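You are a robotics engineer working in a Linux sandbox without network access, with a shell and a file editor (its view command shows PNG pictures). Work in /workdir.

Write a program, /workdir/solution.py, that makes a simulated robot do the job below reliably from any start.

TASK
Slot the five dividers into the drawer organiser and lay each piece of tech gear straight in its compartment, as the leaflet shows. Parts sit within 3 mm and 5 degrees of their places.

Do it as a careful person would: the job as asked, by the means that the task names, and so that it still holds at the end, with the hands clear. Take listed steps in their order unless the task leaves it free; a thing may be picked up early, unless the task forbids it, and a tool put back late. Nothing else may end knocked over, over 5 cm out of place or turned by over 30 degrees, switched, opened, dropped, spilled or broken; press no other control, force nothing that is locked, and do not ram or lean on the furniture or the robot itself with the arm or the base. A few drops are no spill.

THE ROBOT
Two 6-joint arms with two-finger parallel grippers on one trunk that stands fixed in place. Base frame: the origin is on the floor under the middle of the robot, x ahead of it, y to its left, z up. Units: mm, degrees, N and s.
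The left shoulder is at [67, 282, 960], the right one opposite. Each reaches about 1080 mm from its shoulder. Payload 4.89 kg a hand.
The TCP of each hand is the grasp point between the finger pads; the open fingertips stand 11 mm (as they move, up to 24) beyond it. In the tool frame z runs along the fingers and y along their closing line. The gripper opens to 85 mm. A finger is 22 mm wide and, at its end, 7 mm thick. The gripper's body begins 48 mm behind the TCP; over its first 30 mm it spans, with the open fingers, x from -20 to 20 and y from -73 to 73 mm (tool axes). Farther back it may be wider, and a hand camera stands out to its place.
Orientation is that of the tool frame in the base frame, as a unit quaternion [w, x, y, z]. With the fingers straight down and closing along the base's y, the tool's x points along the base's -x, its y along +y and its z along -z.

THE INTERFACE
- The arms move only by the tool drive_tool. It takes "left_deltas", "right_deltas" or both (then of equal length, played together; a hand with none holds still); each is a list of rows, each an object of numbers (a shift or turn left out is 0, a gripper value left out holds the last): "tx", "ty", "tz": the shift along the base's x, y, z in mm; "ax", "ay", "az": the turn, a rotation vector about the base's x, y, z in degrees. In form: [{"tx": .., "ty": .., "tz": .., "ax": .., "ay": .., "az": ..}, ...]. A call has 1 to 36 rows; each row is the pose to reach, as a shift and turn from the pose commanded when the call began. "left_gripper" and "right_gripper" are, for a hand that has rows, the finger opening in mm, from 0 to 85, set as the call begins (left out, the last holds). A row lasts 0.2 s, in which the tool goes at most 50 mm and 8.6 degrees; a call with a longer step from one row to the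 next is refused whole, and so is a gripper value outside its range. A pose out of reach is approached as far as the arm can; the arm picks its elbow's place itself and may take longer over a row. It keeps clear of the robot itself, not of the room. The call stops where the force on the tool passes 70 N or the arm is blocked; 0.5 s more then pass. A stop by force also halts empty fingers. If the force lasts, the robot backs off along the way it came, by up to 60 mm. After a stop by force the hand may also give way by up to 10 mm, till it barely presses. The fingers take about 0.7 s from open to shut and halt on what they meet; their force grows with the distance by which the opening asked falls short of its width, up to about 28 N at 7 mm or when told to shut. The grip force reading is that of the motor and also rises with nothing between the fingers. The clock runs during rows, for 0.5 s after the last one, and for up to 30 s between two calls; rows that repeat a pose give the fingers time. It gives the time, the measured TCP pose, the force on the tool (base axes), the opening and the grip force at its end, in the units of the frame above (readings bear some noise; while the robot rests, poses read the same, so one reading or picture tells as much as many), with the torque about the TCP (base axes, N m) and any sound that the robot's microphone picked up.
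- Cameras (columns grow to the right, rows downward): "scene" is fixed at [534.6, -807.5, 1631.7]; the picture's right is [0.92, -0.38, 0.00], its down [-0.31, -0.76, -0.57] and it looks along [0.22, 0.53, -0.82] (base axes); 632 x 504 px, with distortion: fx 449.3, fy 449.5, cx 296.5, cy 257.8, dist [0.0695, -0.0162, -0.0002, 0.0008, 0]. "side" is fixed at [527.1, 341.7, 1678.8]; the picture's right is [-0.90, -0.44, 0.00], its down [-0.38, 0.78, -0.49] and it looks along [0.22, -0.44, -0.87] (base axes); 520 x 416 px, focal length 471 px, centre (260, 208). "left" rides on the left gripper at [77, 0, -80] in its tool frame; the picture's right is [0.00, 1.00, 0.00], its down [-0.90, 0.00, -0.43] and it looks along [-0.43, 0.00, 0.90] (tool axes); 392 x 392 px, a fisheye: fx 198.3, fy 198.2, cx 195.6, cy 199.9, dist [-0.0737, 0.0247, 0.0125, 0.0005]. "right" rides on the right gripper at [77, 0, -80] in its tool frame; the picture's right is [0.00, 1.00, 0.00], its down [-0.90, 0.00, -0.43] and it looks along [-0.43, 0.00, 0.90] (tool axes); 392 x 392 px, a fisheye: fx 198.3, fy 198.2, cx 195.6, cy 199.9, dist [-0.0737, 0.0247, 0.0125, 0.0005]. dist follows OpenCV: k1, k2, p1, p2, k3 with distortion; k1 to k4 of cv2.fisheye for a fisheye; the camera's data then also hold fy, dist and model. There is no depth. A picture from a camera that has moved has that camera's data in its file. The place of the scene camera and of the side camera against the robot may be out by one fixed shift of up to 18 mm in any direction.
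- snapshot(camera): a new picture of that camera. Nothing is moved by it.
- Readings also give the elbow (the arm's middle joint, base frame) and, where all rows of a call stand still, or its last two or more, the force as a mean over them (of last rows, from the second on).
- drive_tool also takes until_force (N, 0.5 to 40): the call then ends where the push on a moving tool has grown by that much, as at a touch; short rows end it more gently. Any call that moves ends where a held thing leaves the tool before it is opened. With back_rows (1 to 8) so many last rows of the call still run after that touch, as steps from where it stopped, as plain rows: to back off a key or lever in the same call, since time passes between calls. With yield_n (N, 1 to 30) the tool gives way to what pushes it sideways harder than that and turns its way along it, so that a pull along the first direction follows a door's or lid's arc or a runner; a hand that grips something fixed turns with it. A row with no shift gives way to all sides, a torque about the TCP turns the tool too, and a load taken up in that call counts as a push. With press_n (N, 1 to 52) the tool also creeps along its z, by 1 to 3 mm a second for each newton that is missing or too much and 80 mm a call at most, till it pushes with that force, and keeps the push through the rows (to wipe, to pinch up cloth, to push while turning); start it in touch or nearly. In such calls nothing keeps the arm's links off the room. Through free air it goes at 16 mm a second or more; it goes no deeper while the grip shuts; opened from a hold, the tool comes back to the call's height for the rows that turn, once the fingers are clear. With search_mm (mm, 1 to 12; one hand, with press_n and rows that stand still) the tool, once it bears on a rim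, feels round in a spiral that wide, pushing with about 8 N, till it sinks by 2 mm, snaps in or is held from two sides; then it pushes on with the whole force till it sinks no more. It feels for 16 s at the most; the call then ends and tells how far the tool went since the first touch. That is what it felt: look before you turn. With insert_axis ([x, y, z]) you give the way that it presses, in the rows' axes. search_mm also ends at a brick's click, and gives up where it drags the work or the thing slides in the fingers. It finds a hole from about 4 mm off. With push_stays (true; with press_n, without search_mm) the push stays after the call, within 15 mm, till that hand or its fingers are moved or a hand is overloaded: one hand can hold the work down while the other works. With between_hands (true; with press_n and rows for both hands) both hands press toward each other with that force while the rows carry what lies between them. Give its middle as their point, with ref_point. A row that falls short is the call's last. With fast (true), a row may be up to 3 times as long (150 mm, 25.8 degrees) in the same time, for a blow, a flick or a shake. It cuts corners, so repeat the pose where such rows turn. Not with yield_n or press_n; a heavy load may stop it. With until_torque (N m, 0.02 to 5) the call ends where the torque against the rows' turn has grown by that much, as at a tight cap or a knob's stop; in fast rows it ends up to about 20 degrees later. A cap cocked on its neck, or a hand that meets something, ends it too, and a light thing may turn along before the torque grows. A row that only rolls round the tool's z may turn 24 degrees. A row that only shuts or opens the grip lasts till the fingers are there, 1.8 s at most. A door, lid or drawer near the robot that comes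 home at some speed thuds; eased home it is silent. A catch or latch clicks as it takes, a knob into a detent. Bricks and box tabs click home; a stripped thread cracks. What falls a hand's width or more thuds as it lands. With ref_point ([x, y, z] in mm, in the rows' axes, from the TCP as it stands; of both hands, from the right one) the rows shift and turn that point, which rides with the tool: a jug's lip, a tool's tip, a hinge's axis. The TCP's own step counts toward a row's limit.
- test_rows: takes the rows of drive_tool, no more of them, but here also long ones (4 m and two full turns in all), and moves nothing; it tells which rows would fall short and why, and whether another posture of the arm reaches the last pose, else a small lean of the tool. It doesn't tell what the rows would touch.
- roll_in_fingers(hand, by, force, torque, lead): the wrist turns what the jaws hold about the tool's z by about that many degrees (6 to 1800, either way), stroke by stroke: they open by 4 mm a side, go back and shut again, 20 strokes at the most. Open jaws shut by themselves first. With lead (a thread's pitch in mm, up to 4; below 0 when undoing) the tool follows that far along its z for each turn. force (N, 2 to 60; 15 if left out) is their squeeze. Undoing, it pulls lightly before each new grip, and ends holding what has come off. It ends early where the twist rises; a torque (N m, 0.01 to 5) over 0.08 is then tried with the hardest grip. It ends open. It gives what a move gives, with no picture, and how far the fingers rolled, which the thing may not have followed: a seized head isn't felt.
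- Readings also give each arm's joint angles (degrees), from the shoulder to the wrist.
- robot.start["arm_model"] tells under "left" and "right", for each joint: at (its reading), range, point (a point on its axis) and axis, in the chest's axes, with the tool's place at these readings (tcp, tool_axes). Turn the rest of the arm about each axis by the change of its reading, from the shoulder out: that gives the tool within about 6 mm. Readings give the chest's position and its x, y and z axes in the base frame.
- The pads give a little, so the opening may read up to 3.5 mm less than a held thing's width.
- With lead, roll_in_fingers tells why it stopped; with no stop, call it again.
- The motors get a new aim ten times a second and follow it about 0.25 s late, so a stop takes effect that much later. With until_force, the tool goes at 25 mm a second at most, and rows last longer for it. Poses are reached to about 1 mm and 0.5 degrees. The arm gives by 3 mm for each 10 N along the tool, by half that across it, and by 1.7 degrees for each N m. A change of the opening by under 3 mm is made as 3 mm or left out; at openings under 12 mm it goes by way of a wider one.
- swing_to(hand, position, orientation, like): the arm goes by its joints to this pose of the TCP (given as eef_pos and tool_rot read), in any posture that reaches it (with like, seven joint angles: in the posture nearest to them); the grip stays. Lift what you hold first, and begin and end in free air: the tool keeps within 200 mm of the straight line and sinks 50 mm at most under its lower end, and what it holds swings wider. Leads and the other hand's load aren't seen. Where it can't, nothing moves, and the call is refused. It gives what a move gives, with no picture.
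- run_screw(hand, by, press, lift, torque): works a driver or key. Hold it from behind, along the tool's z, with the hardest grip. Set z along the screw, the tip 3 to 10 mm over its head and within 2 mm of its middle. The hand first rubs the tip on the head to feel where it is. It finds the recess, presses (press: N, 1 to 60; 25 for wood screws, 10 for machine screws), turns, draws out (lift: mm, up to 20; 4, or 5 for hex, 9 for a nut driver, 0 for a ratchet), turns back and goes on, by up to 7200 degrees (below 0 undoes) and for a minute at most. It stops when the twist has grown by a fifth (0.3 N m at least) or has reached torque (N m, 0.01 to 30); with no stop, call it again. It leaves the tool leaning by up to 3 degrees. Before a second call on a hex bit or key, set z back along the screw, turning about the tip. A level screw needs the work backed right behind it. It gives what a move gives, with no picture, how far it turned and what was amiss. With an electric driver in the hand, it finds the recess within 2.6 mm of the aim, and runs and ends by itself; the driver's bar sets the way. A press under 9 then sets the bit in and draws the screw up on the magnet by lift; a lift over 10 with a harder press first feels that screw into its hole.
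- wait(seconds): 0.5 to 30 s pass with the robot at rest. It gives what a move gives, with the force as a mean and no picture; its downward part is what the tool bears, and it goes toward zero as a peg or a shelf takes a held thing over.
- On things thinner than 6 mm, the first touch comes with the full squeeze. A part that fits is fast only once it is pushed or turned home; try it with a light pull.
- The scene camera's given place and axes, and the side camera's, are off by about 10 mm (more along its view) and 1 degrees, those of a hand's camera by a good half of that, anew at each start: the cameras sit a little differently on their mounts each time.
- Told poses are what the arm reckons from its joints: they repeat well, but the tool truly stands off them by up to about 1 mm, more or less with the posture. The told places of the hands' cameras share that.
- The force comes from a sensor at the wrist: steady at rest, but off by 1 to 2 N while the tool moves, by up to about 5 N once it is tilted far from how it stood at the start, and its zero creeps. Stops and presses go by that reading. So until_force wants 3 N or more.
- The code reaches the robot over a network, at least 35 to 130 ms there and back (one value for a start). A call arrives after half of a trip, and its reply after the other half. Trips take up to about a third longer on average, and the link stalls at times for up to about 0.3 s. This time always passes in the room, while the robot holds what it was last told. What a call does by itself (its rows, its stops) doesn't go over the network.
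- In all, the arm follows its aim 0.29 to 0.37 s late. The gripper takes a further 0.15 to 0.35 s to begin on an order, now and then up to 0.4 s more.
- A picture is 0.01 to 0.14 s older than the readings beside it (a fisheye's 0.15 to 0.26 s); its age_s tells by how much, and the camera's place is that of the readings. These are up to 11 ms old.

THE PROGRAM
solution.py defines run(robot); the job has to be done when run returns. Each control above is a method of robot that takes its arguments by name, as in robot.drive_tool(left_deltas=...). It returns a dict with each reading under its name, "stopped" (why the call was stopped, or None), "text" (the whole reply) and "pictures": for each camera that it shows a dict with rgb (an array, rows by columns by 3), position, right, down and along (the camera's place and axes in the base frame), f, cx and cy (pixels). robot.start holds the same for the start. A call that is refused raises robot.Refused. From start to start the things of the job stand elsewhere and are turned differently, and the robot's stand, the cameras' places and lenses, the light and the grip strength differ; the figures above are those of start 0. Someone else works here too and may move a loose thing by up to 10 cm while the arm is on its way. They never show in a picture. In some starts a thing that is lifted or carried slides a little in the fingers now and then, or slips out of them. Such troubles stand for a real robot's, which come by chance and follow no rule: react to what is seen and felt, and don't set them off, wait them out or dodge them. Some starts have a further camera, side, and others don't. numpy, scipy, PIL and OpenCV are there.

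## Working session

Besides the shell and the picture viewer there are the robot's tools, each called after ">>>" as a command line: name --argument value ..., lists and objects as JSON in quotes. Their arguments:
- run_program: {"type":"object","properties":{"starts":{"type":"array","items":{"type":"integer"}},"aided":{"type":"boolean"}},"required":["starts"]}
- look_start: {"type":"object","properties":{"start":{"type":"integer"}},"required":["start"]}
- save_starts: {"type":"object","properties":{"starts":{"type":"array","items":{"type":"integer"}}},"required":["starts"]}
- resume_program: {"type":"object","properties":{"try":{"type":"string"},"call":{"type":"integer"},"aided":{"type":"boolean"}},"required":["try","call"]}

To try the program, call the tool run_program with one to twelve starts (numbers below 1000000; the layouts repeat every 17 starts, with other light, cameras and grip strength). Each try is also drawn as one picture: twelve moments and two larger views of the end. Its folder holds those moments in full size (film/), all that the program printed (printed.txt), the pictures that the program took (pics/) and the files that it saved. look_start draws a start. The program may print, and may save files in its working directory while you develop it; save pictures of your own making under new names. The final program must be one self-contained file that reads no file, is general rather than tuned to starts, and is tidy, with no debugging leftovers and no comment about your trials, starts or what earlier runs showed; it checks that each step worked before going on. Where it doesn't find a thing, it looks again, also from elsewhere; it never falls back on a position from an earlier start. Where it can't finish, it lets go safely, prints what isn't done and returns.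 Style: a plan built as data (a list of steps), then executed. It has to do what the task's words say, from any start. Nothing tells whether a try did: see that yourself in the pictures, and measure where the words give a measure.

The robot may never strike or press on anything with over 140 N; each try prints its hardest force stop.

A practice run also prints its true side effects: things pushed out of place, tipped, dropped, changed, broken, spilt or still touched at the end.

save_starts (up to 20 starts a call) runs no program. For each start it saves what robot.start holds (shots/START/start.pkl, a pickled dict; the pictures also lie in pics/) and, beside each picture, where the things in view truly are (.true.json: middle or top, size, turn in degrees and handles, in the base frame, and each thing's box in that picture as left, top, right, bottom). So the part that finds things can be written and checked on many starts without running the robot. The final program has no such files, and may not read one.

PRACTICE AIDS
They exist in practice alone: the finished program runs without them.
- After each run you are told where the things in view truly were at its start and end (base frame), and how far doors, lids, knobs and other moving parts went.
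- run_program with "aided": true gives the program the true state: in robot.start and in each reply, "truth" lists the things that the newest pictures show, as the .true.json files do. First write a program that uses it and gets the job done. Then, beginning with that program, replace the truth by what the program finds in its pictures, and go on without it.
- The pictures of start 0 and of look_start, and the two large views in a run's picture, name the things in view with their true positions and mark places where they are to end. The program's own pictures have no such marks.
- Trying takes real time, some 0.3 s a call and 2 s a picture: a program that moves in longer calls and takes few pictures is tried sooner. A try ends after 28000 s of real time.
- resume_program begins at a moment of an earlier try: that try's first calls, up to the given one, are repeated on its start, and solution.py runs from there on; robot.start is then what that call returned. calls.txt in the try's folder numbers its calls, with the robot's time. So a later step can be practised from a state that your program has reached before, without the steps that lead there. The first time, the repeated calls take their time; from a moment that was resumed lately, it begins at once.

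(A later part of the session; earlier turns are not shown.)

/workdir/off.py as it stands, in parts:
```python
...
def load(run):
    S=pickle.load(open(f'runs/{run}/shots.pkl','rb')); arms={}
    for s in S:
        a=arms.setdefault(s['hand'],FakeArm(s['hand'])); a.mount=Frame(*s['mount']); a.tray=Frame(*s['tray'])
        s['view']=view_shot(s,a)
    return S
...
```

```bash
cd /workdir && cat parts/c_things.py parts/d_arm.py
```

```text
# ---------------------------------------------------------------- the things of the job
# The organiser's frame lies under its middle, with x away from the robot and y to the left.
# Every loose thing's frame lies under its middle too, with x along its length.

FLOOR, RIM = 4.0, 34.0
NOTCHES = (-64.4, 0, 64.4)
WHITE, WOOD = (0.9, 0.55, 0.25), (1.0, 0.3, -0.55)
TRAY = Shape([block(240, 364, RIM, 5)], WHITE)
TRAY_WALLS = [box(xs, ys, (0, RIM)) for side in (-1, 1)
              for xs, ys in (((116 * side, 120 * side), (-182, 182)), ((-120, 120), (178 * side, 182 * side)))]
CALIBRATION_VIEWS = [(-150, 20, 0, 250), (-75, 0, 0, 320), (0, 0, -110, 230), (0, -20, 110, 230),
                     (0, -60, 0, 330), (75, 0, 0, 320), (150, 20, 0, 250)]


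@dataclass(eq=False)
class Thing:
    """A part to be moved. pose is where it was last seen, place where it belongs in the organiser."""
    name: str
    size: tuple
    shape: Shape
    place: Frame
    tint: tuple = None      # its top's colour against the table's, see View.tints
    mark: tuple = None      # a line that tells its ends apart: middle, half its run, step aside, colour weights
    period: int = 180       # the turn after which it lies as the leaflet shows again
    grip: tuple = None      # where the fingers take it: x, y, width there, height of the fingertips
    play: float = 12        # how far along it the fingers may be from there
    soft: bool = False
    pose: Frame = None
    done: bool = False

    def __post_init__(self):
        self.grip = self.grip or (0, 0, self.size[1], 5)
        self.bulk = block(*self.size, spacing=5)
        self.body = self.shape.solids if self.tint else [self.bulk]


def top_strips(length, notches, y=0):
    """A divider's top face, between its notches."""
    ends = [-length / 2, *(x + side for x in notches for side in (-4.3, 4.3)), length / 2]
    return [box(xs, (y - 2, y + 2), (27.95, 28), 2.5) for xs in zip(ends[::2], ends[1::2])]


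def dividers():
    """The five dividers, in the order of the leaflet and of the rack."""
    return [Thing(f"{kind} divider {number}", (length, 4, 28), Shape(top_strips(length, notches), WOOD), place,
                  grip=(0, 0, 4, 8), play=72)
            for kind, length, notches, places in (
                ("long", 354, NOTCHES, [flat(x, 0, -90, FLOOR) for x in (-32, 32)]),
                ("short", 230, (), [flat(0, y, 0, FLOOR) for y in NOTCHES[::-1]]))
            for number, place in enumerate(places, 1)]


RACK_PITCH = 24
RACK = Shape([strip for k, length in enumerate((354, 354, 230, 230, 230))
              for strip in top_strips(length, NOTCHES if k < 2 else (), RACK_PITCH * k)], WOOD)
RACK_PARTS = [box(xs, (-15, 111), (-4, top)) for xs, top in (((-102, -82), 16), ((-102, 102), 0), ((82, 102), 16))]
LEAFLET = Shape([Solid([(x + t, y, z) for x, z in ((0, 0), (148, 257)) for t in (0, 1) for y in (-210, 210)], 6)], WHITE)
LEAFLET_STAND = Solid([(x, y, z) for x, z in ((0, 0), (148, 257), (180, 0)) for y in (-210, 210)], 50)


def cell(row, column, yaw):
    """A compartment's middle; rows count from the far one, columns from the left."""
    return flat((75, 0, -75)[row], (122, 32, -32, -122)[column], yaw, FLOOR)


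def pebble(length, width, height, radius):
    return rounded((-length / 2, length / 2), (-width / 2, width / 2), (0, height), radius)


def loft(stations):
    """A domed body along x; the stations list (x, half width, height)."""
    section = ((0.95, 0), (1, 0.23), (0.95, 0.6), (0.7, 0.87), (0.3, 1))
    return Solid([(x, side * half * y, height * z) for x, half, height in stations
                  for side in (-1, 1) for y, z in section])


def gear():
    """The twelve pieces, in the order of the leaflet's steps 4 and 5."""
    mouse = [loft([(-47.5, 1, 7), (-44, 12, 13), (-36, 19.5, 27), (-22, 23.5, 30.5), (-6, 25, 31)]),
             loft([(-6, 25, 31), (15, 25, 24.5), (36, 24.5, 19.5), (44, 20, 15.5), (47.5, 13, 10)]),
             Solid([(x, side * y, z) for x, y in ((-31, 23), (-19, 28), (7, 25.5))
                    for side in (-1, 1) for z in (12, 16)])]
    clamp = [block(59, 31, 12.5), box((-29.5, -21.5), (-15.5, 15.5), (12.5, 33)),
             box((21.5, 29.5), (-15.5, 15.5), (12.5, 33)), box((-19.5, 19.5), (-11.5, 11.5), (12.5, 13))]
    tripod = [rounded((-49, 14), (-13, 13), (0, 11), 3), rounded((-49, 14), (-6, 6), (7, 25), 3),
              rounded((14, 32), (-13, 13), (0, 26), 2), lathe([(32, 10.5), (42.5, 10.5)], 0, 13)]
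    camera = [rounded((-30, 30), (-10, 16), (0, 42), 4.5), box((4, 26), (-16, -10), (17, 38))]
    microphone = [lathe([(-47, 10.2), (-17, 10.2)], 0, 17.5),
                  lathe([(-17, 15.5), (-15, 17.5), (38, 17.5), (44.3, 14.8), (47, 8.5)], 0, 17.5)]
    charger = [pebble(30, 30, 35.5, 3.5), box((-6, 6), (-2.3, 2.3), (35.5, 35.6))]
    return [
        Thing("green carton", (88, 50, 34), Shape([block(88, 50, 34)]), cell(0, 0, -90), (-0.09, -0.18, 0.07),
              grip=(0, 0, 50, 10), soft=True),
        Thing("white carton", (96, 30, 24), Shape([block(96, 30, 24)]), cell(1, 0, -90), (0.14, -0.13, 0.1),
              soft=True),
        Thing("mouse", (95, 56, 31), Shape(mouse), cell(2, 0, -90), (0.58, 0.06, 0.1),
              ((18, 0, 25), (14, 0, -3), (0, 11, -1), (-1, 0, 0)), 360, (-12, 0, 55, 6), play=4),
        Thing("battery case", (58, 33, 20), Shape([pebble(58, 33, 20.3, 3)]), cell(0, 1, 0), (0.77, -0.4, 0),
              grip=(0, 0, 33, 4), play=8),
        Thing("charger", (30, 30, 36), Shape(charger, inner_edges=True), cell(1, 1, -90), (0.14, -0.12, 0.1),
              ((0, 0, 35.5), (6, 0, 0), (0, 5, 0), (-1, 0, 0)), grip=(0, 0, 30, 12), play=0),
        Thing("phone clamp", (60, 32, 33), Shape(clamp, inner_edges=True), cell(2, 1, 0), (-0.15, 0.3, -0.14),
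              grip=(0, 0, 32, 3), play=8),
        Thing("card safe", (62, 32, 21), Shape([pebble(62, 32, 21, 6)]), cell(0, 2, 0), (0.28, -0.46, 0.03),
              grip=(0, 0, 32, 4), play=8),
        Thing("earbud case", (44, 32, 26), Shape([pebble(44, 32, 25.5, 8.5)]), cell(1, 2, -90), (-0.8, -0.16, -0.05),
              ((9, 0, 25.5), (0, 8, 0), (2.5, 0, 0), (0, -1, 0)), 360, play=3),
        Thing("action camera", (60, 32, 42), Shape(camera), cell(2, 2, 0), (0.1, -0.1, 0.05),
              ((-15, 3, 42), (0, 3, 0), (9, 0, 0), (1, -1, 0)), 360, (-11, 3, 26, 18), play=1),
        Thing("power bank", (92, 50, 24), Shape([pebble(91, 50, 23.5, 5.5)]), cell(0, 3, -90), (0.46, 0.52, -0.09),
              ((30.5, 0, 24), (0, 10, 0), (5, 0, 0), (0, 1, 0)), 360, play=6),
        Thing("tripod", (98, 26, 26), Shape(tripod), cell(1, 3, -90), (1.2, -0.11, -0.1),
              ((22, 0, 25), (0, 4, 0), (14, 0, 0), (-1, 0, 0)), 360, (6, 0, 26, 2.5), play=6),
        Thing("microphone", (94, 35, 35), Shape(microphone), cell(2, 3, -90), (0.15, -0.07, -0.47),
              ((-36, 0, 27), (0, 5, 0), (7, 0, 0), (1, -1, 0)), 360, (4, 0, 35, 7), play=8),
    ]

# ---------------------------------------------------------------- moving an arm

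def split(axes):
    """The yaw and the lean (a level rotation vector) of the tool's axes."""
    across = np.cross(-UP, axes[:, 2])
    lean = unit(across) * np.degrees(np.arctan2(np.linalg.norm(across), -axes[2, 2]))
    return Frame(R=turn(*-lean) @ axes @ DOWN).yaw, lean


class Arm:
    """One arm with its gripper and camera."""

    def __init__(self, robot, name):
        self.robot, self.name = robot, name
        self.side = 1 if name == "left" else -1
        self.mount, self.tray = Frame(), None
        self.read(robot.start)
        self.aim, self.asked = self.pose, self.opening
        model = robot.start["arm_model"][name]
        base, shoulder, _, elbow, wrist, bend, flange = np.array(model["point"])
        normal, hand = unit(np.array(model["axis"][1])), np.array(model["tool_axes"][2])
        links = np.diff([shoulder, elbow, wrist], axis=0)
        self.base = base + robot.start["chest position"]
        self.stretch = np.linalg.norm(np.cross(links, normal), axis=1).sum()
        self.sidestep = (bend - base) @ normal
        self.wrist_link = np.linalg.norm(np.cross(flange - bend, hand))
        self.hand_length = (model["tcp"] - bend) @ hand

    def read(self, reply):
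        w, *xyz = reply[self.name + "_tool_rot"]
        self.pose = Frame(reply[self.name + "_eef_pos"], Rotation.from_quat([*xyz, w]).as_matrix())
        self.opening = reply[self.name + "_gripper_width"]
        self.squeeze = reply[self.name + "_finger_force"]
        self.force = np.array(reply.get(self.name + "_mean force", reply[self.name + "_force"]))

    def posture(self, pose):
        """The heading of the arm, the length it has to spare, and the wrist's roll for a pose."""
        wrist = pose.p - self.hand_length * pose.R[:, 2] - self.base
        heading = np.arctan2(wrist[1], wrist[0]) - np.arcsin(self.sidestep / np.hypot(*wrist[:2]))
        normal = np.array([-np.sin(heading), np.cos(heading), 0])
        link = unit(np.cross(pose.R[:, 2], normal))
        spare = self.stretch - np.linalg.norm(wrist - self.wrist_link * link - self.sidestep * normal)
        return np.degrees(heading), spare, np.degrees(np.arccos(np.clip(-link @ pose.R[:, 0], -1, 1)))

    def reaches(self, *poses):
        return all(spare > 5 and roll < 166 for _, spare, roll in map(self.posture, poses))

    def within(self, pose):
        """The pose, drawn towards the arm's base as far as its reach demands."""
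        back = unit((self.base - pose.p) * [1, 1, 0])
        while self.posture(pose)[1] < 8:
            pose = pose.shifted(4 * back)
        return pose

    def viewpoint(self, spot, height, yaw):
        """The upright pose that has the camera at this height over the spot."""
        return self.within(Frame(spot + height * UP, tool_axes(yaw)) @ Frame(-CAMERA_IN_TOOL.p))

    def line(self, start, goal, speed=1.0):
        """The poses of the rows from start to goal; the wrist rolls the way that its range allows."""
        (yaw0, lean0), (yaw1, lean1) = split(start.R), split(goal.R)
        heading0, heading1 = self.posture(start)[0], self.posture(goal)[0]
        yaw0, yaw1 = heading0 + wrap(yaw0 - heading0), heading1 + wrap(yaw1 - heading1)
        swing = np.hypot(yaw1 - yaw0, np.linalg.norm(lean1 - lean0))
        count = int(np.ceil(max(np.linalg.norm(goal.p - start.p) / 40, swing / 7, 1e-3) / speed))
        return [Frame(start.p + f * (goal.p - start.p),
                      turn(*lean0 + f * (lean1 - lean0)) @ turn(z=yaw0 + f * (yaw1 - yaw0)) @ DOWN)
                for f in np.arange(1, count + 1) / count]

    def drive(self, poses, opening=None, **options):
        """Runs one call through the poses. Gives the reason if it stopped early."""
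        rows = [dict(zip(("tx", "ty", "tz", "ax", "ay", "az"),
                         np.r_[pose.p - self.aim.p, rotvec(pose.R @ self.aim.R.T)].tolist())) for pose in poses]
        if opening is not None:
            options[self.name + "_gripper"] = self.asked = float(np.clip(opening, 0, 85))
        reply = self.robot.drive_tool(**{self.name + "_deltas": rows}, **options)
        self.read(reply)
        start, goal, stopped = self.aim, poses[-1], reply["stopped"]
        if stopped and "row's line" in stopped:
            way = unit(goal.p - start.p)
            self.aim = start.shifted(way * ((self.pose.p - start.p) @ way))
        elif stopped or self.reaches(goal) is False and np.linalg.norm(self.pose.p - goal.p) > 3:
            self.aim = self.pose
        else:
            self.aim = goal
        return stopped

    def move(self, *goals, speed=1.0, opening=None, rest=2):
        """Goes through the goals in straight lines and comes to rest. Gives the reason of a stop."""
        poses = []
        for goal in goals:
            poses += self.line(poses[-1] if poses else self.aim, goal, speed)
        for first in range(0, len(poses), 22):
            last = first + 22 >= len(poses)
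            stopped = self.drive(poses[first:first + 22] + poses[-1:] * (rest * last), opening)
            opening = None
            if stopped:
                return stopped
        return None

    def go(self, *goals, **options):
        """A move through free air."""
        stopped = self.move(*goals, **options)
        if stopped:
            raise Trouble(f"the {self.name} arm was stopped: {stopped}")

    def feel(self, goal, force):
        """Goes slowly towards the goal till the push has grown by force. Tells whether it stopped."""
        return bool(self.drive(self.line(self.aim, goal, 0.07)[:36], until_force=force))

    def set_fingers(self, opening):
        self.drive([self.aim] * 6, opening)

    def look(self):
        return View(self.robot.snapshot(camera=self.name)["pictures"][self.name], self)
```

```bash
cd /workdir && cat parts/e_finding.py parts/f_grasps.py parts/g_job.py
```

```text
# ---------------------------------------------------------------- finding the gear

def likeness(tints, tint):
    """How like one tint the tints are, from 0 to 1."""
    along = tints @ unit(np.array(tint))
    aside = np.linalg.norm(tints, axis=-1) ** 2 - along ** 2
    strength = np.tanh(1.3 * np.maximum(along, 0) / np.linalg.norm(tint))
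    return strength * np.exp(-aside / (0.06 + 0.4 * np.abs(along)) ** 2)


class Map:
    """What the views show, from above, of a level rectangle round a centre."""
    STEP, YAWS = 3.0, range(0, 180, 10)

    def __init__(self, views, centre, reach, height):
        xs, ys = (np.arange(-r, r, self.STEP) for r in reach)
        self.grid = centre + np.stack(np.meshgrid(xs, ys, [0], indexing="ij"), -1)[:, :, 0]
        points = self.grid + height * UP
        shown = np.array([view.shows(points) for view in views], np.float32)
        self.weights = shown / np.maximum(shown.sum(0), 1)
        self.tints = np.array([view.tints(view.pixels(points)) for view in views])
        colours = np.array([lookup(cv2.GaussianBlur(view.rgb, (0, 0), 0.8), view.pixels(points)) for view in views])
        dx, dy = np.gradient(colours, axis=(1, 2))
        slopes = [np.linalg.norm(dx * np.cos(a) + dy * np.sin(a), axis=-1) for a in np.radians(self.YAWS)]
        clear = np.tanh(np.maximum(slopes - np.roll(slopes, 9, 0), 0) / 10)
        self.edges = [cv2.dilate((way * self.weights).sum(0), np.ones((2, 2))) for way in clear]

    def blobs(self, thing):
        """The likeliest poses of the thing, by the colour and the four edges of its top."""
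        def mean(layer, area):
            return cv2.filter2D(layer, -1, area / area.sum())

        offsets = np.moveaxis(np.mgrid[-22:23, -22:23], 0, -1) * self.STEP
        match, merits = (likeness(self.tints, thing.tint) * self.weights).sum(0), []
        for k, yaw in enumerate(self.YAWS):
            local = offsets @ turn(z=yaw)[:2, :2]
            beyond = np.concatenate([local, -local], -1) - np.tile(thing.size[:2], 2) / 2
            gap, side = beyond.max(-1), beyond.argmax(-1)
            edges = [mean(self.edges[(k + 9 * n) % 18], (np.abs(gap + 0.5) < 1.8) & (side == n)) for n in range(4)]
            colour = mean(match, gap < -3) - mean(match, (gap > 8) & (gap < 17))
            merits.append((colour + np.min(edges, 0) + np.mean(edges, 0)) / 3)
        best, which = np.max(merits, 0), np.argmax(merits, 0)
        peaks = np.argwhere((best == cv2.dilate(best, np.ones((17, 17)))) & (best > max(0.25, 0.6 * best.max())))
        peaks = sorted(map(tuple, peaks), key=lambda peak: -best[peak])[:4]
        return [Frame(self.grid[peak], turn(z=self.YAWS[which[peak]])) for peak in peaks]


def mark_strength(thing, views, pose):
    """How clearly the thing's mark shows where this pose would have it, from -1 to 1."""
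    middle, run, aside, weights = map(np.array, thing.mark)
    lines = middle + np.linspace(-1, 1, 9)[:, None] * run + np.array([0, -1, 1])[:, None, None] * aside
    levels = [lookup(view.rgb, view.pixels(pose(lines))).mean(1) @ weights
              for view in views if view.shows(pose(lines[0])).all()]
    return np.tanh(np.sum(np.reshape(levels, (-1, 3)) @ [1, -0.5, -0.5]) / max(len(levels), 1) / 25)


def colour_merit(thing, views, pose):
    """How far the thing's colour fills its outline, less how far other things than the table lie round it."""
    merits = []
    for view in views:
        _, pixels, normals, _ = view.edges(thing.shape, view.camera.inverse() @ pose)
        if len(pixels) > 30:
            middle = view.pixels(pose.p + thing.size[2] / 2 * UP)
            inner = view.tints(middle + (pixels - middle) * np.array([0.3, 0.55, 0.8])[:, None, None])
            outer = view.tints(middle + (pixels - middle) * 1.15 + 4 * normals)
            merits.append(likeness(inner, thing.tint).mean() - np.tanh((outer[:, :2] ** 2).sum(1) / 0.05).mean())
    return np.mean(merits or -1)


def pinpoint(thing, views, guess, reach, yaws, screens=()):
    """The thing's pose near a guess, the right way round, and how well the views bear it out (0 to 1)."""
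    def fit(start, near):
        start = search(thing.shape, views, start, near, 1.5, range(-4, 5, 2), screens=screens)
        return settle(thing.shape, views, start, screens=screens)

    pose, share = fit(search(thing.shape, views, guess, reach, 3, yaws, screens=screens), 3)
    if not thing.mark:
        return pose, share
    ways = [(pose, share), fit(pose @ flat(0, 0, thing.period / 2), 7.5)]
    ways = [(pose, share * (0.6 + 0.4 * mark_strength(thing, views, pose))) for pose, share in ways]
    return max(ways, key=lambda way: way[1])


def candidates(things, views, centre, reach):
    """(merit, thing, pose) for whatever looks like one of the things within reach (x, y) of the centre."""
    low, high = (Map(views, centre, reach, height) for height in (19, 35))
    found = []
    for thing in things:
        outline = thing.shape.edges(300 * UP)[0]
        sway = 18 if thing.size[0] > 80 else 90
        yaws = [yaw + flip for yaw in range(-sway, sway + 1, 6) for flip in range(0, thing.period, 180)]
        for guess in (high if outline[:, 2].mean() > 27 else low).blobs(thing):
            pose, belief = pinpoint(thing, views, guess, 12, yaws)
            found.append((belief + 0.6 * colour_merit(thing, views, pose), thing, pose))
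    return [candidate for candidate in found if candidate[0] > 0.55]


def assign(found):
    """Gives each thing its best candidate that no other thing has a better claim to."""
    poses = {}
    for _, thing, pose in sorted(found, key=lambda candidate: -candidate[0]):
        taken = any(other.bulk.depth(there.inverse()(pose.p + 10 * UP)) < 8 for other, there in poses.items())
        if thing not in poses and not taken:
            poses[thing] = pose
    return poses


# ---------------------------------------------------------------- choosing a grasp

@dataclass
class Grasp:
    """take and hold are the tool's pose in the thing's frame: as the fingers close, and once it is lifted."""
    arm: Arm
    take: Frame
    hold: Frame
    width: float
    opening: float
    cost: float


def clearance(points, obstacles):
    """The least gap, up to 15 mm, between the points and a list of (solid, frame)."""
    least = 15.0
    for solid, frame in obstacles:
        local = frame.inverse()(points)
        near = ((local > solid.corners.min(0) - least) & (local < solid.corners.max(0) + least)).all(1)
        if near.any():
            least = min(least, solid.depth(local[near]).min())
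    return least


def hand_clearance(tool, opening, obstacles):
    return clearance(tool(gripper_points(round(opening))), obstacles)


def tool_on(grip, yaw, pitch, roll):
    """The tool's pose in a thing's frame with the pads on the grip and no fingertip below its height."""
    x, y, width, height = grip
    axes = tool_axes(yaw, pitch, roll)
    tip = tip_length(width)
    pads = Frame([x, y, 0], axes) @ Frame([0, 0, 11 - tip])
    corners = pads([(a, b * (width / 2 + 5), tip) for a in (-11, 11) for b in (-1, 1)])
    return pads.shifted((height - corners[:, 2].min()) * UP)


def grasp_options(thing):
    """(cost, grip, yaw, pitch, roll) of every way to take the thing, the plainest first."""
    x, y, width, height = thing.grip
    length = thing.size[0]
    ways = [(abs(shift) * 1.5, (x + shift * thing.play, y, width, height), yaw)
            for shift in (np.linspace(-1, 1, 9 if thing.play > 30 else 3) if thing.play else [0]) for yaw in (0, 180)]
    if length < 70:
        ways += [(4 * (length > width), (0, y, length, height), yaw) for yaw in (90, -90)]
    return sorted((cost + (pitch / 22) ** 2 + abs(pitch) / 40 + abs(roll) / 2.5, grip, yaw, pitch, roll)
                  for cost, grip, yaw in ways for pitch in range(-40, 41, 10) for roll in range(-18, 19, 3))


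def best_grasp(arm, thing, goal, obstacles, fences):
    """The best grasp with which the arm can take the thing and set it down at the goal, or None.

    The hand must keep clear of the obstacles, and should of the fences.
    """
    def crowding(gap):
        return max(0, 5 - gap) ** 2 / 6 if gap > 0.2 else np.inf

    best = None
    own = [(solid, thing.pose) for solid in thing.body]
    goals = [goal @ flat(0, 0, yaw) for yaw in range(0, 360, thing.period)]
    for cost, grip, yaw, pitch, roll in grasp_options(thing):
        if best and cost > best[0].cost:
            break
        take, hold, width = tool_on(grip, yaw, pitch, roll), tool_on(grip, yaw, pitch, 0), grip[2]
        tool = thing.pose @ take
        ends = [end for end in goals if arm.reaches(tool, tool.shifted(35 * UP), end @ hold, (end @ hold).shifted(45 * UP))]
        if not ends:
            continue
        start_cost, opening = min(
            (crowding(hand_clearance(tool, opening, obstacles + own)), -opening)
            for opening in np.minimum(width + np.array([7, 10, 14]) + abs(roll) / 4, 85))
        points = tool(gripper_points(round(-opening)))
        start_cost += max(0, -clearance(points, fences)) / 15
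        for end in ends if start_cost < np.inf else ():
            rolls = arm.posture(tool)[2] + arm.posture(end @ hold)[2]
            total = cost + start_cost + rolls / 600 + crowding(hand_clearance(end @ hold, width + 3, obstacles)) / 3
            if total < (best[0].cost if best else np.inf):
                best = Grasp(arm, take, hold, width, -opening, total), end
    return best


# ---------------------------------------------------------------- the job

class Job:
    """What is known of the table, and the steps that change it."""

    def __init__(self, robot):
        self.right, self.left = Arm(robot, "right"), Arm(robot, "left")
        self.busy = None

    def use(self, arm):
        """Parks the other arm, so that this one has the table to itself."""
        if self.busy is not arm:
            self.park(self.left if arm is self.right else self.right)
            self.busy = arm

    def park(self, arm):
        arm.go(arm.within(arm.aim.at_height(max(arm.aim.p[2], TABLE + 160))),
               Frame([500, arm.side * 500, TABLE + 250], tool_axes(0)), rest=0)

    def find_tray(self, arm):
        for x, y in ((680, -160), (680, -260), (680, -60), (620, -160)):
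            arm.go(arm.viewpoint(np.array([x, y, TABLE]), 320, 0))
            view = arm.look()
            guess = search(TRAY, [view], flat(x + 50, y, 0, TABLE), (104, 168), 8, range(-15, 16, 3), range(-27, 28, 9))
            camera = view.camera.inverse()
            if align(TRAY, [view], lambda x: [camera @ guess @ nudge(x)], (9, 9, 9, 2, 2, 2), (6, 4, 3, 2))[1] > 0.75:
                return guess.at_height(TABLE)
        raise Trouble("the organiser wasn't found")

    def take_bearings(self, arm):
        """Feels how high the organiser's floor lies, then calibrates the hand's camera on its rim."""
        self.use(arm)
        guess = self.right.tray or self.find_tray(arm)
        over = Frame(guess([-50, 110 * arm.side, 70]), tool_axes(0))
        arm.go(arm.within(over.shifted(90 * UP)), over, over.shifted(-28 * UP), opening=0)
        if not arm.feel(over.shifted(-60 * UP), 4):
            raise Trouble("the organiser's floor wasn't felt")
        guess = guess.at_height(arm.pose.p[2] - tip_length(0) - FLOOR)
        arm.go(over, opening=85, rest=0)
        heading, views = arm.posture(over)[0], []
        for more in (0, 30):
            for roll, x, y, height in CALIBRATION_VIEWS:
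                arm.go(arm.viewpoint(guess([x, y + 30 * arm.side, 0]), height + more, heading + roll))
                views.append(arm.look())
            mount, tray, share = calibrate(TRAY, views, guess)
            print(arm.name, mount.p.round(2), rotvec(mount.R).round(2), tray.p.round(2), round(tray.yaw, 2), share)
            if share > 0.8:
                arm.mount, arm.tray = mount, tray
                return
        raise Trouble(f"the {arm.name} camera couldn't be calibrated")
```

```bash
cd /workdir && cat off.py collect.py t5.py t7.py t9.py mont.py
```

```text
"""offline helpers"""
from core import *
import pickle,json,glob,time
from mont import mont
class FakeArm:
    def __init__(s,name='right'): s.name=name; s.mount=Frame(); s.pose=Frame(); s.opening=85
def view_file(f,arm=None,opening=85):
    arm=arm or FakeArm()
    d=json.load(open(f[:-4]+'.json')); d['rgb']=cv2.imread(f)[:,:,::-1].copy()
    v=View(d,arm); v.tool=v.told@CAMERA_IN_TOOL.inverse(); v.opening=opening
    return v
def view_shot(s,arm):
    arm.pose=Frame(s['p'],s['R']); arm.opening=s['w']; return View(s['pic'],arm)
def draw(v,things,scale=3,crop=None,screens=()):
    im=cv2.resize(np.clip(v.rgb,0,255).astype(np.uint8)[:,:,::-1],None,fx=scale,fy=scale,interpolation=cv2.INTER_CUBIC)
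    for k,(sh,fr) in enumerate(things):
        _,px,_,_=v.edges(sh,v.camera.inverse()@fr,screens)
        for p in px: cv2.circle(im,tuple(((p+.5)*scale*16-8).astype(int).tolist()),12,[(0,0,255),(0,255,0),(255,0,0),(0,255,255),(255,0,255)][k%5],-1,cv2.LINE_AA,4)
    if crop is not None:
        c=(v.pixels(np.array(crop[0],float))*scale).astype(int); r=int(crop[1]*scale)
        im=cv2.copyMakeBorder(im,1500,1500,1500,1500,cv2.BORDER_CONSTANT)[c[1]+1500-r:c[1]+1500+r,c[0]+1500-r:c[0]+1500+r]
    return im
def load(run):
    S=pickle.load(open(f'runs/{run}/shots.pkl','rb')); arms={}
    for s in S:
        a=arms.setdefault(s['hand'],FakeArm(s['hand'])); a.mount=Frame(*s['mount']); a.tray=Frame(*s['tray'])
        s['view']=view_shot(s,a)
    return S
def bgr(v): return np.clip(v.rgb,0,255).astype(np.uint8)[:,:,::-1]
def ortho(v,fr,half=(60,40),res=4,z=0):
    """rectified picture, local x to the right, local y up"""
    xs=np.arange(-half[0],half[0],1/res); ys=np.arange(half[1],-half[1],-1/res)
    X,Y=np.meshgrid(xs,ys); P=fr(np.stack([X,Y,np.full_like(X,z)],-1))
    return np.clip(lookup(v.rgb,v.pixels(P),cv2.INTER_CUBIC),0,255).astype(np.uint8)[:,:,::-1].copy()
RUNS=['008_start1','008_start3','009_start0','009_start7','009_start8','009_start11','009_start14']
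def tpose(s,key):
    t=[t for t in s['truth'] if key in t['name']][0]
    return flat(*t['centre'][:2],t['yaw'],s['tray'][0][2]),t['size']
def grid(im,half,res):
    for x in range(-int(half[0])//10*10,int(half[0]),10):
        for y in range(-int(half[1])//10*10,int(half[1]),10):
            cv2.circle(im,(int((x+half[0])*res),int((half[1]-y)*res)),2 if x==0 and y==0 else 1,(0,255,255),-1)
    return im
KEY={'green carton':'green','white carton':'white','mouse':'mouse','battery case':'orange','phone clamp':'clamp','card safe':'yellow','action camera':'camera','power bank':'purple','tripod':'tripod','microphone':'shotgun'}
from core import *
import pickle
def run(robot):
    J=Job(robot); shots=[]; truth=robot.start['truth']
    def look(a,tag):
        r=robot.snapshot(camera=a.name)
        shots.append(dict(hand=a.name,tag=tag,pic=r['pictures'][a.name],p=a.pose.p,R=a.pose.R,w=a.opening,truth=truth,mount=(a.mount.p,a.mount.R),tray=(a.tray.p,a.tray.R)))
    for a in (J.right,J.left):
        J.take_bearings(a); T=a.tray; c=T.p
        if a is J.right:
            for x,y,h,yaw in [(160,-40,230,150),(110,60,230,0),(130,-120,200,0)]:
                a.go(a.viewpoint(T([x,y,0]),h,yaw)); look(a,'rack')
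        for x,dy,yaw in [(0,330,90),(160,330,90),(60,330,0)]:
            a.go(a.viewpoint(T([x,a.side*dy,0]),290,yaw*a.side)); look(a,'survey')
        for t in truth:
            if 'divider' in t['name'] or 'organiser' in t['name'] or np.sign(t['centre'][1]-c[1])!=a.side: continue
            p=np.r_[t['centre'][:2],c[2]]
            for yw in ((0,-90*a.side) if p[0]<900 else (0,)):
                f=a.viewpoint(p-turn(z=yw)@[15,0,0],180 if p[1]>c[1]-440 else 225,yw)
                a.go(f); look(a,t['name'])
    J.park(J.left)
    pickle.dump(shots,open('shots.pkl','wb'))
from off import *
import sys
KEY={'green carton':'green','white carton':'white','mouse':'mouse','battery case':'orange','phone clamp':'clamp','card safe':'yellow','action camera':'camera','power bank':'purple','tripod':'tripod','microphone':'shotgun'}
G=gear()
for r in sys.argv[1:] or RUNS:
    S=load(r); found=[]; t=time.time()
    for hand,side in (('right',-1),('left',1)):
        V=[s['view'] for s in S if s['hand']==hand and s['tag']=='survey']
        found+=candidates(G,V,V[0].arm.tray([110,side*370,0]),(270,210))
    P=assign(found); out=[]
    for g in G:
        ms=sorted([round(m,2) for m,th,p in found if th is g and (g not in P or p is P[g] or np.linalg.norm(p.p-P[g].p)>15)],reverse=True)
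        if g not in P: out.append(f'{g.name}:MISSING{ms}'); continue
        if g.name in KEY:
            f,_=tpose(S[0],KEY[g.name]); d=f.inverse()@P[g]; e=np.linalg.norm(d.p[:2]-([3,0] if g.name=='tripod' else 0)); y=wrap(d.yaw,g.period)
            out.append(f"{g.name[:6]}{list(map(float,ms[:2]))}"+(f' ERR{e:.0f},{y:.0f}' if e>3 or abs(y)>3 else ''))
        else: out.append(f"{g.name[:6]}{list(map(float,ms[:2]))}@{P[g].p[0]:.0f},{P[g].p[1]:.0f},{P[g].yaw:.0f}")
    print(r,round(time.time()-t),' '.join(out),flush=True)
from off import *
def strips(L,n,y=0,fl=4.3,sp=2):
    ends=[-L/2,*([-n-fl,-n+fl,-fl,fl,n-fl,n+fl] if L>300 else []),L/2]
    return [box(xs,(y-2,y+2),(27.95,28),sp) for xs in zip(ends[::2],ends[1::2])]
RACK=Shape([s for k,L in enumerate((354,354,230,230,230)) for s in strips(L,64,24*k,sp=4)],WOOD)
def leaflet(a,H=297):
    a=np.radians(a); return Shape([Solid([(s*np.sin(a)+t,y,s*np.cos(a)) for s in (0,H) for t in (0,1) for y in (-210,210)],6)],WHITE)
for r in RUNS:
    S=load(r); V=[s['view'] for s in S if s['tag']=='rack']; T=V[0].arm.tray; t=time.time()
    g=search(RACK,V,T@flat(160,0,-90,4),(32,130),4,range(-12,13,2)); g,sh=settle(RACK,V,g,(4,3,2,1.5))
    f,_=tpose(S[0],'long div'); print(r,g.p.round(1),round(g.yaw,2),round(sh,2),'truth',f.p[:2],f.yaw,round(time.time()-t,1))
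    # notch positions
    res=[]
    for k in (0,1):
        D=g@flat(0,24*k)
        for v in (V[0],V[2]):
            row=[]
            for n in (-64,0,64):
                xs=np.arange(n-9,n+9,.25); P=D(np.c_[xs,0*xs,0*xs+28]); b=lookup(v.rgb,v.pixels(P)).sum(1); w=np.maximum(np.percentile(b,70)-b,0)**2
                row.append((xs@w)/w.sum())
            res.append(row)
    print('   notches',np.median(res,0).round(1),end=' ')
    VV=V+[s['view'] for s in S if s['hand']=='right' and s['tag']=='survey']
    l=search(leaflet(32),V,T@flat(270,0,0),(60,150),5,range(-10,11,2)); cams=[v.camera.inverse() for v in VV]
    x,sh,n=align(leaflet(32),VV,lambda x:[c@l@flat(*x[:3])@Frame(R=turn(y=x[3])) for c in cams],(20,20,5,8),(8,6,4,3,2,1.5))
    l=l@flat(*x[:3]); print('leaflet',l.p.round(1),round(l.yaw,1),'lean',round(32+x[3],1),round(sh,2))
from off import *
import sys
def truth_world(k):
    T={}
    for f in glob.glob(f'shots/{k}/pics/*.true.json'):
        for t in json.load(open(f))['things']: T[t['name'],tuple(t['centre'])]=t
    return list(T.values())
for k in map(int,sys.argv[1:]):
    class R: start=pickle.load(open(f'shots/{k}/start.pkl','rb'))
    arms=[Arm(R,'right'),Arm(R,'left')]; W=truth_world(k); G=gear(); Dv=dividers()
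    t=[t for t in W if 'organiser' in t['name']][0]; tray=flat(*t['centre'][:2],t['yaw']+90,740)
    for d,t in zip(Dv,sorted([t for t in W if 'divider' in t['name']],key=lambda t:t['centre'][0])): d.pose=flat(*t['centre'][:2],t['yaw'],744)
    rack=Dv[0].pose
    for g in G:
        c=[t for t in W if g.name in KEY and KEY[g.name] in t['name']]
        if c: g.pose=flat(*c[0]['centre'][:2],c[0]['yaw'],740)@flat(3*(g.name=='tripod'),0)
    out=[]; t0=time.time()
    for th in Dv+G:
        if th.pose is None: th.pose=tray@th.place; continue
        obs=[(s,tray) for s in TRAY_WALLS]+[(s,rack) for s in RACK_PARTS]+[(o.bulk,o.pose) for o in Dv+G if o is not th and o.pose is not None]
        c=[b for b in (best_grasp(a,th,tray@th.place,obs,[]) for a in (arms if th.tint else arms[:1])) if b]
        def show(g):
            z=g.take.R[:,2]; y=g.take.R[:,1]; roll=np.degrees(np.arcsin(y[2])); pitch=np.degrees(np.arcsin(g.hold.R[2,0]))
            return f"{g.arm.name[0]}{g.cost:.1f}"+(f" p{pitch:.0f}" if abs(pitch)>1 else '')+(f" r{roll:.0f}" if abs(roll)>1 else '')+(f" s{g.take.p[0]:.0f}" if not th.tint and abs(g.take.p[0])>8 else '')
        if c:
            g=min(c,key=lambda b:b[0].cost)[0]
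            if g.cost>1.5: out.append(th.name[:7]+th.name[-1]*(not th.tint)+':'+show(g))
        else:
            b=best_grasp(arms[1 if th.pose.p[1]>tray.p[1] else 0],th,tray@flat(-40,270),[o for o in obs if np.linalg.norm(o[1].p-tray([-40,270,0]))>130],[])
            out.append(th.name[:7]+':RELAY '+(show(b[0]) if b else 'NONE'))
        th.pose=tray@th.place
    print(k,round(time.time()-t0),'|'.join(out),flush=True)
import sys,cv2,numpy as np
def mont(files,out,scale=2,cols=2):
    ims=[cv2.resize(cv2.imread(f) if isinstance(f,str) else f,None,fx=scale,fy=scale,interpolation=cv2.INTER_CUBIC) for f in files]
    h=max(i.shape[0] for i in ims); w=max(i.shape[1] for i in ims)
    rows=(len(ims)+cols-1)//cols
    o=np.zeros((rows*h,cols*w,3),np.uint8)
    for k,i in enumerate(ims): o[k//cols*h:k//cols*h+i.shape[0],k%cols*w:k%cols*w+i.shape[1]]=i
    cv2.imwrite(out,o)
if __name__=='__main__': mont(sys.argv[4:],sys.argv[1],float(sys.argv[2]),int(sys.argv[3]))
```

View /workdir/start0/pics/000_scene.png

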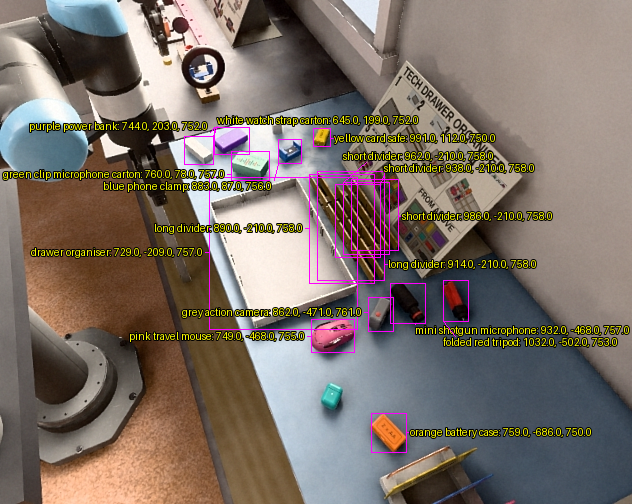

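```bash
cd /workdir && df -h . | tail -1 && ls runs && ls runs/009_start0 runs/009_start0/pics | head -40 && tail -5 runs/009_start0/calls.txt && python3 -c "
import pickle
s=pickle.load(open('shots/0/start.pkl','rb')); print(s.keys())"; cat runs/009_start0/pics/*010*.json | head -40
```

```text
/dev/vda        252G  1.8G   80G   3% /
002_start9
003_start0
004_start2
005_start2
006_start5
007_start0
007_start1
007_start10
007_start12
008_start1
008_start3
009_start0
009_start11
009_start14
009_start7
009_start8
010_start3
runs/009_start0:
calls.txt
film
film.png
pics
printed.txt
shots.pkl
solution.py

runs/009_start0/pics:
000_left.json
000_left.png
000_right.json
000_right.png
000_scene.json
000_scene.png
000_side.json
000_side.png
003_right.json
003_right.png
010_right.json
010_right.png
012_right.json
012_right.png
015_right.json
015_right.png
017_right.json
017_right.png
019_right.json
019_right.png
022_right.json
022_right.png
024_right.json
024_right.png
027_right.json
027_right.png
030_right.json
030_right.png
032_right.json
032_right.png
88 160.4 s drive_tool
89 160.5 s snapshot
90 164.3 s drive_tool
91 164.4 s snapshot
92 168.4 s drive_tool
dict_keys(['stopped', 'text', 't', 'left_eef_pos', 'left_tool_rot', 'left_force', 'left_wrist_torque', 'left_gripper_width', 'left_finger_force', 'left_joint angles', 'left_elbow', 'right_eef_pos', 'right_tool_rot', 'right_force', 'right_wrist_torque', 'right_gripper_width', 'right_finger_force', 'right_joint angles', 'right_elbow', 'chest position', 'chest axes', 'pictures', 'arm_model'])
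{"position": [750.4, -238.3, 989.4], "right": [0.4553, -0.8903, -0.001], "down": [-0.8051, -0.4122, 0.4265], "along": [-0.3802, -0.1934, -0.9045], "f": 198.3, "cx": 195.6, "cy": 199.9, "fy": 198.2, "dist": [-0.0737, 0.0247, 0.0125, 0.0005], "model": "fisheye", "age_s": 0.183}
```

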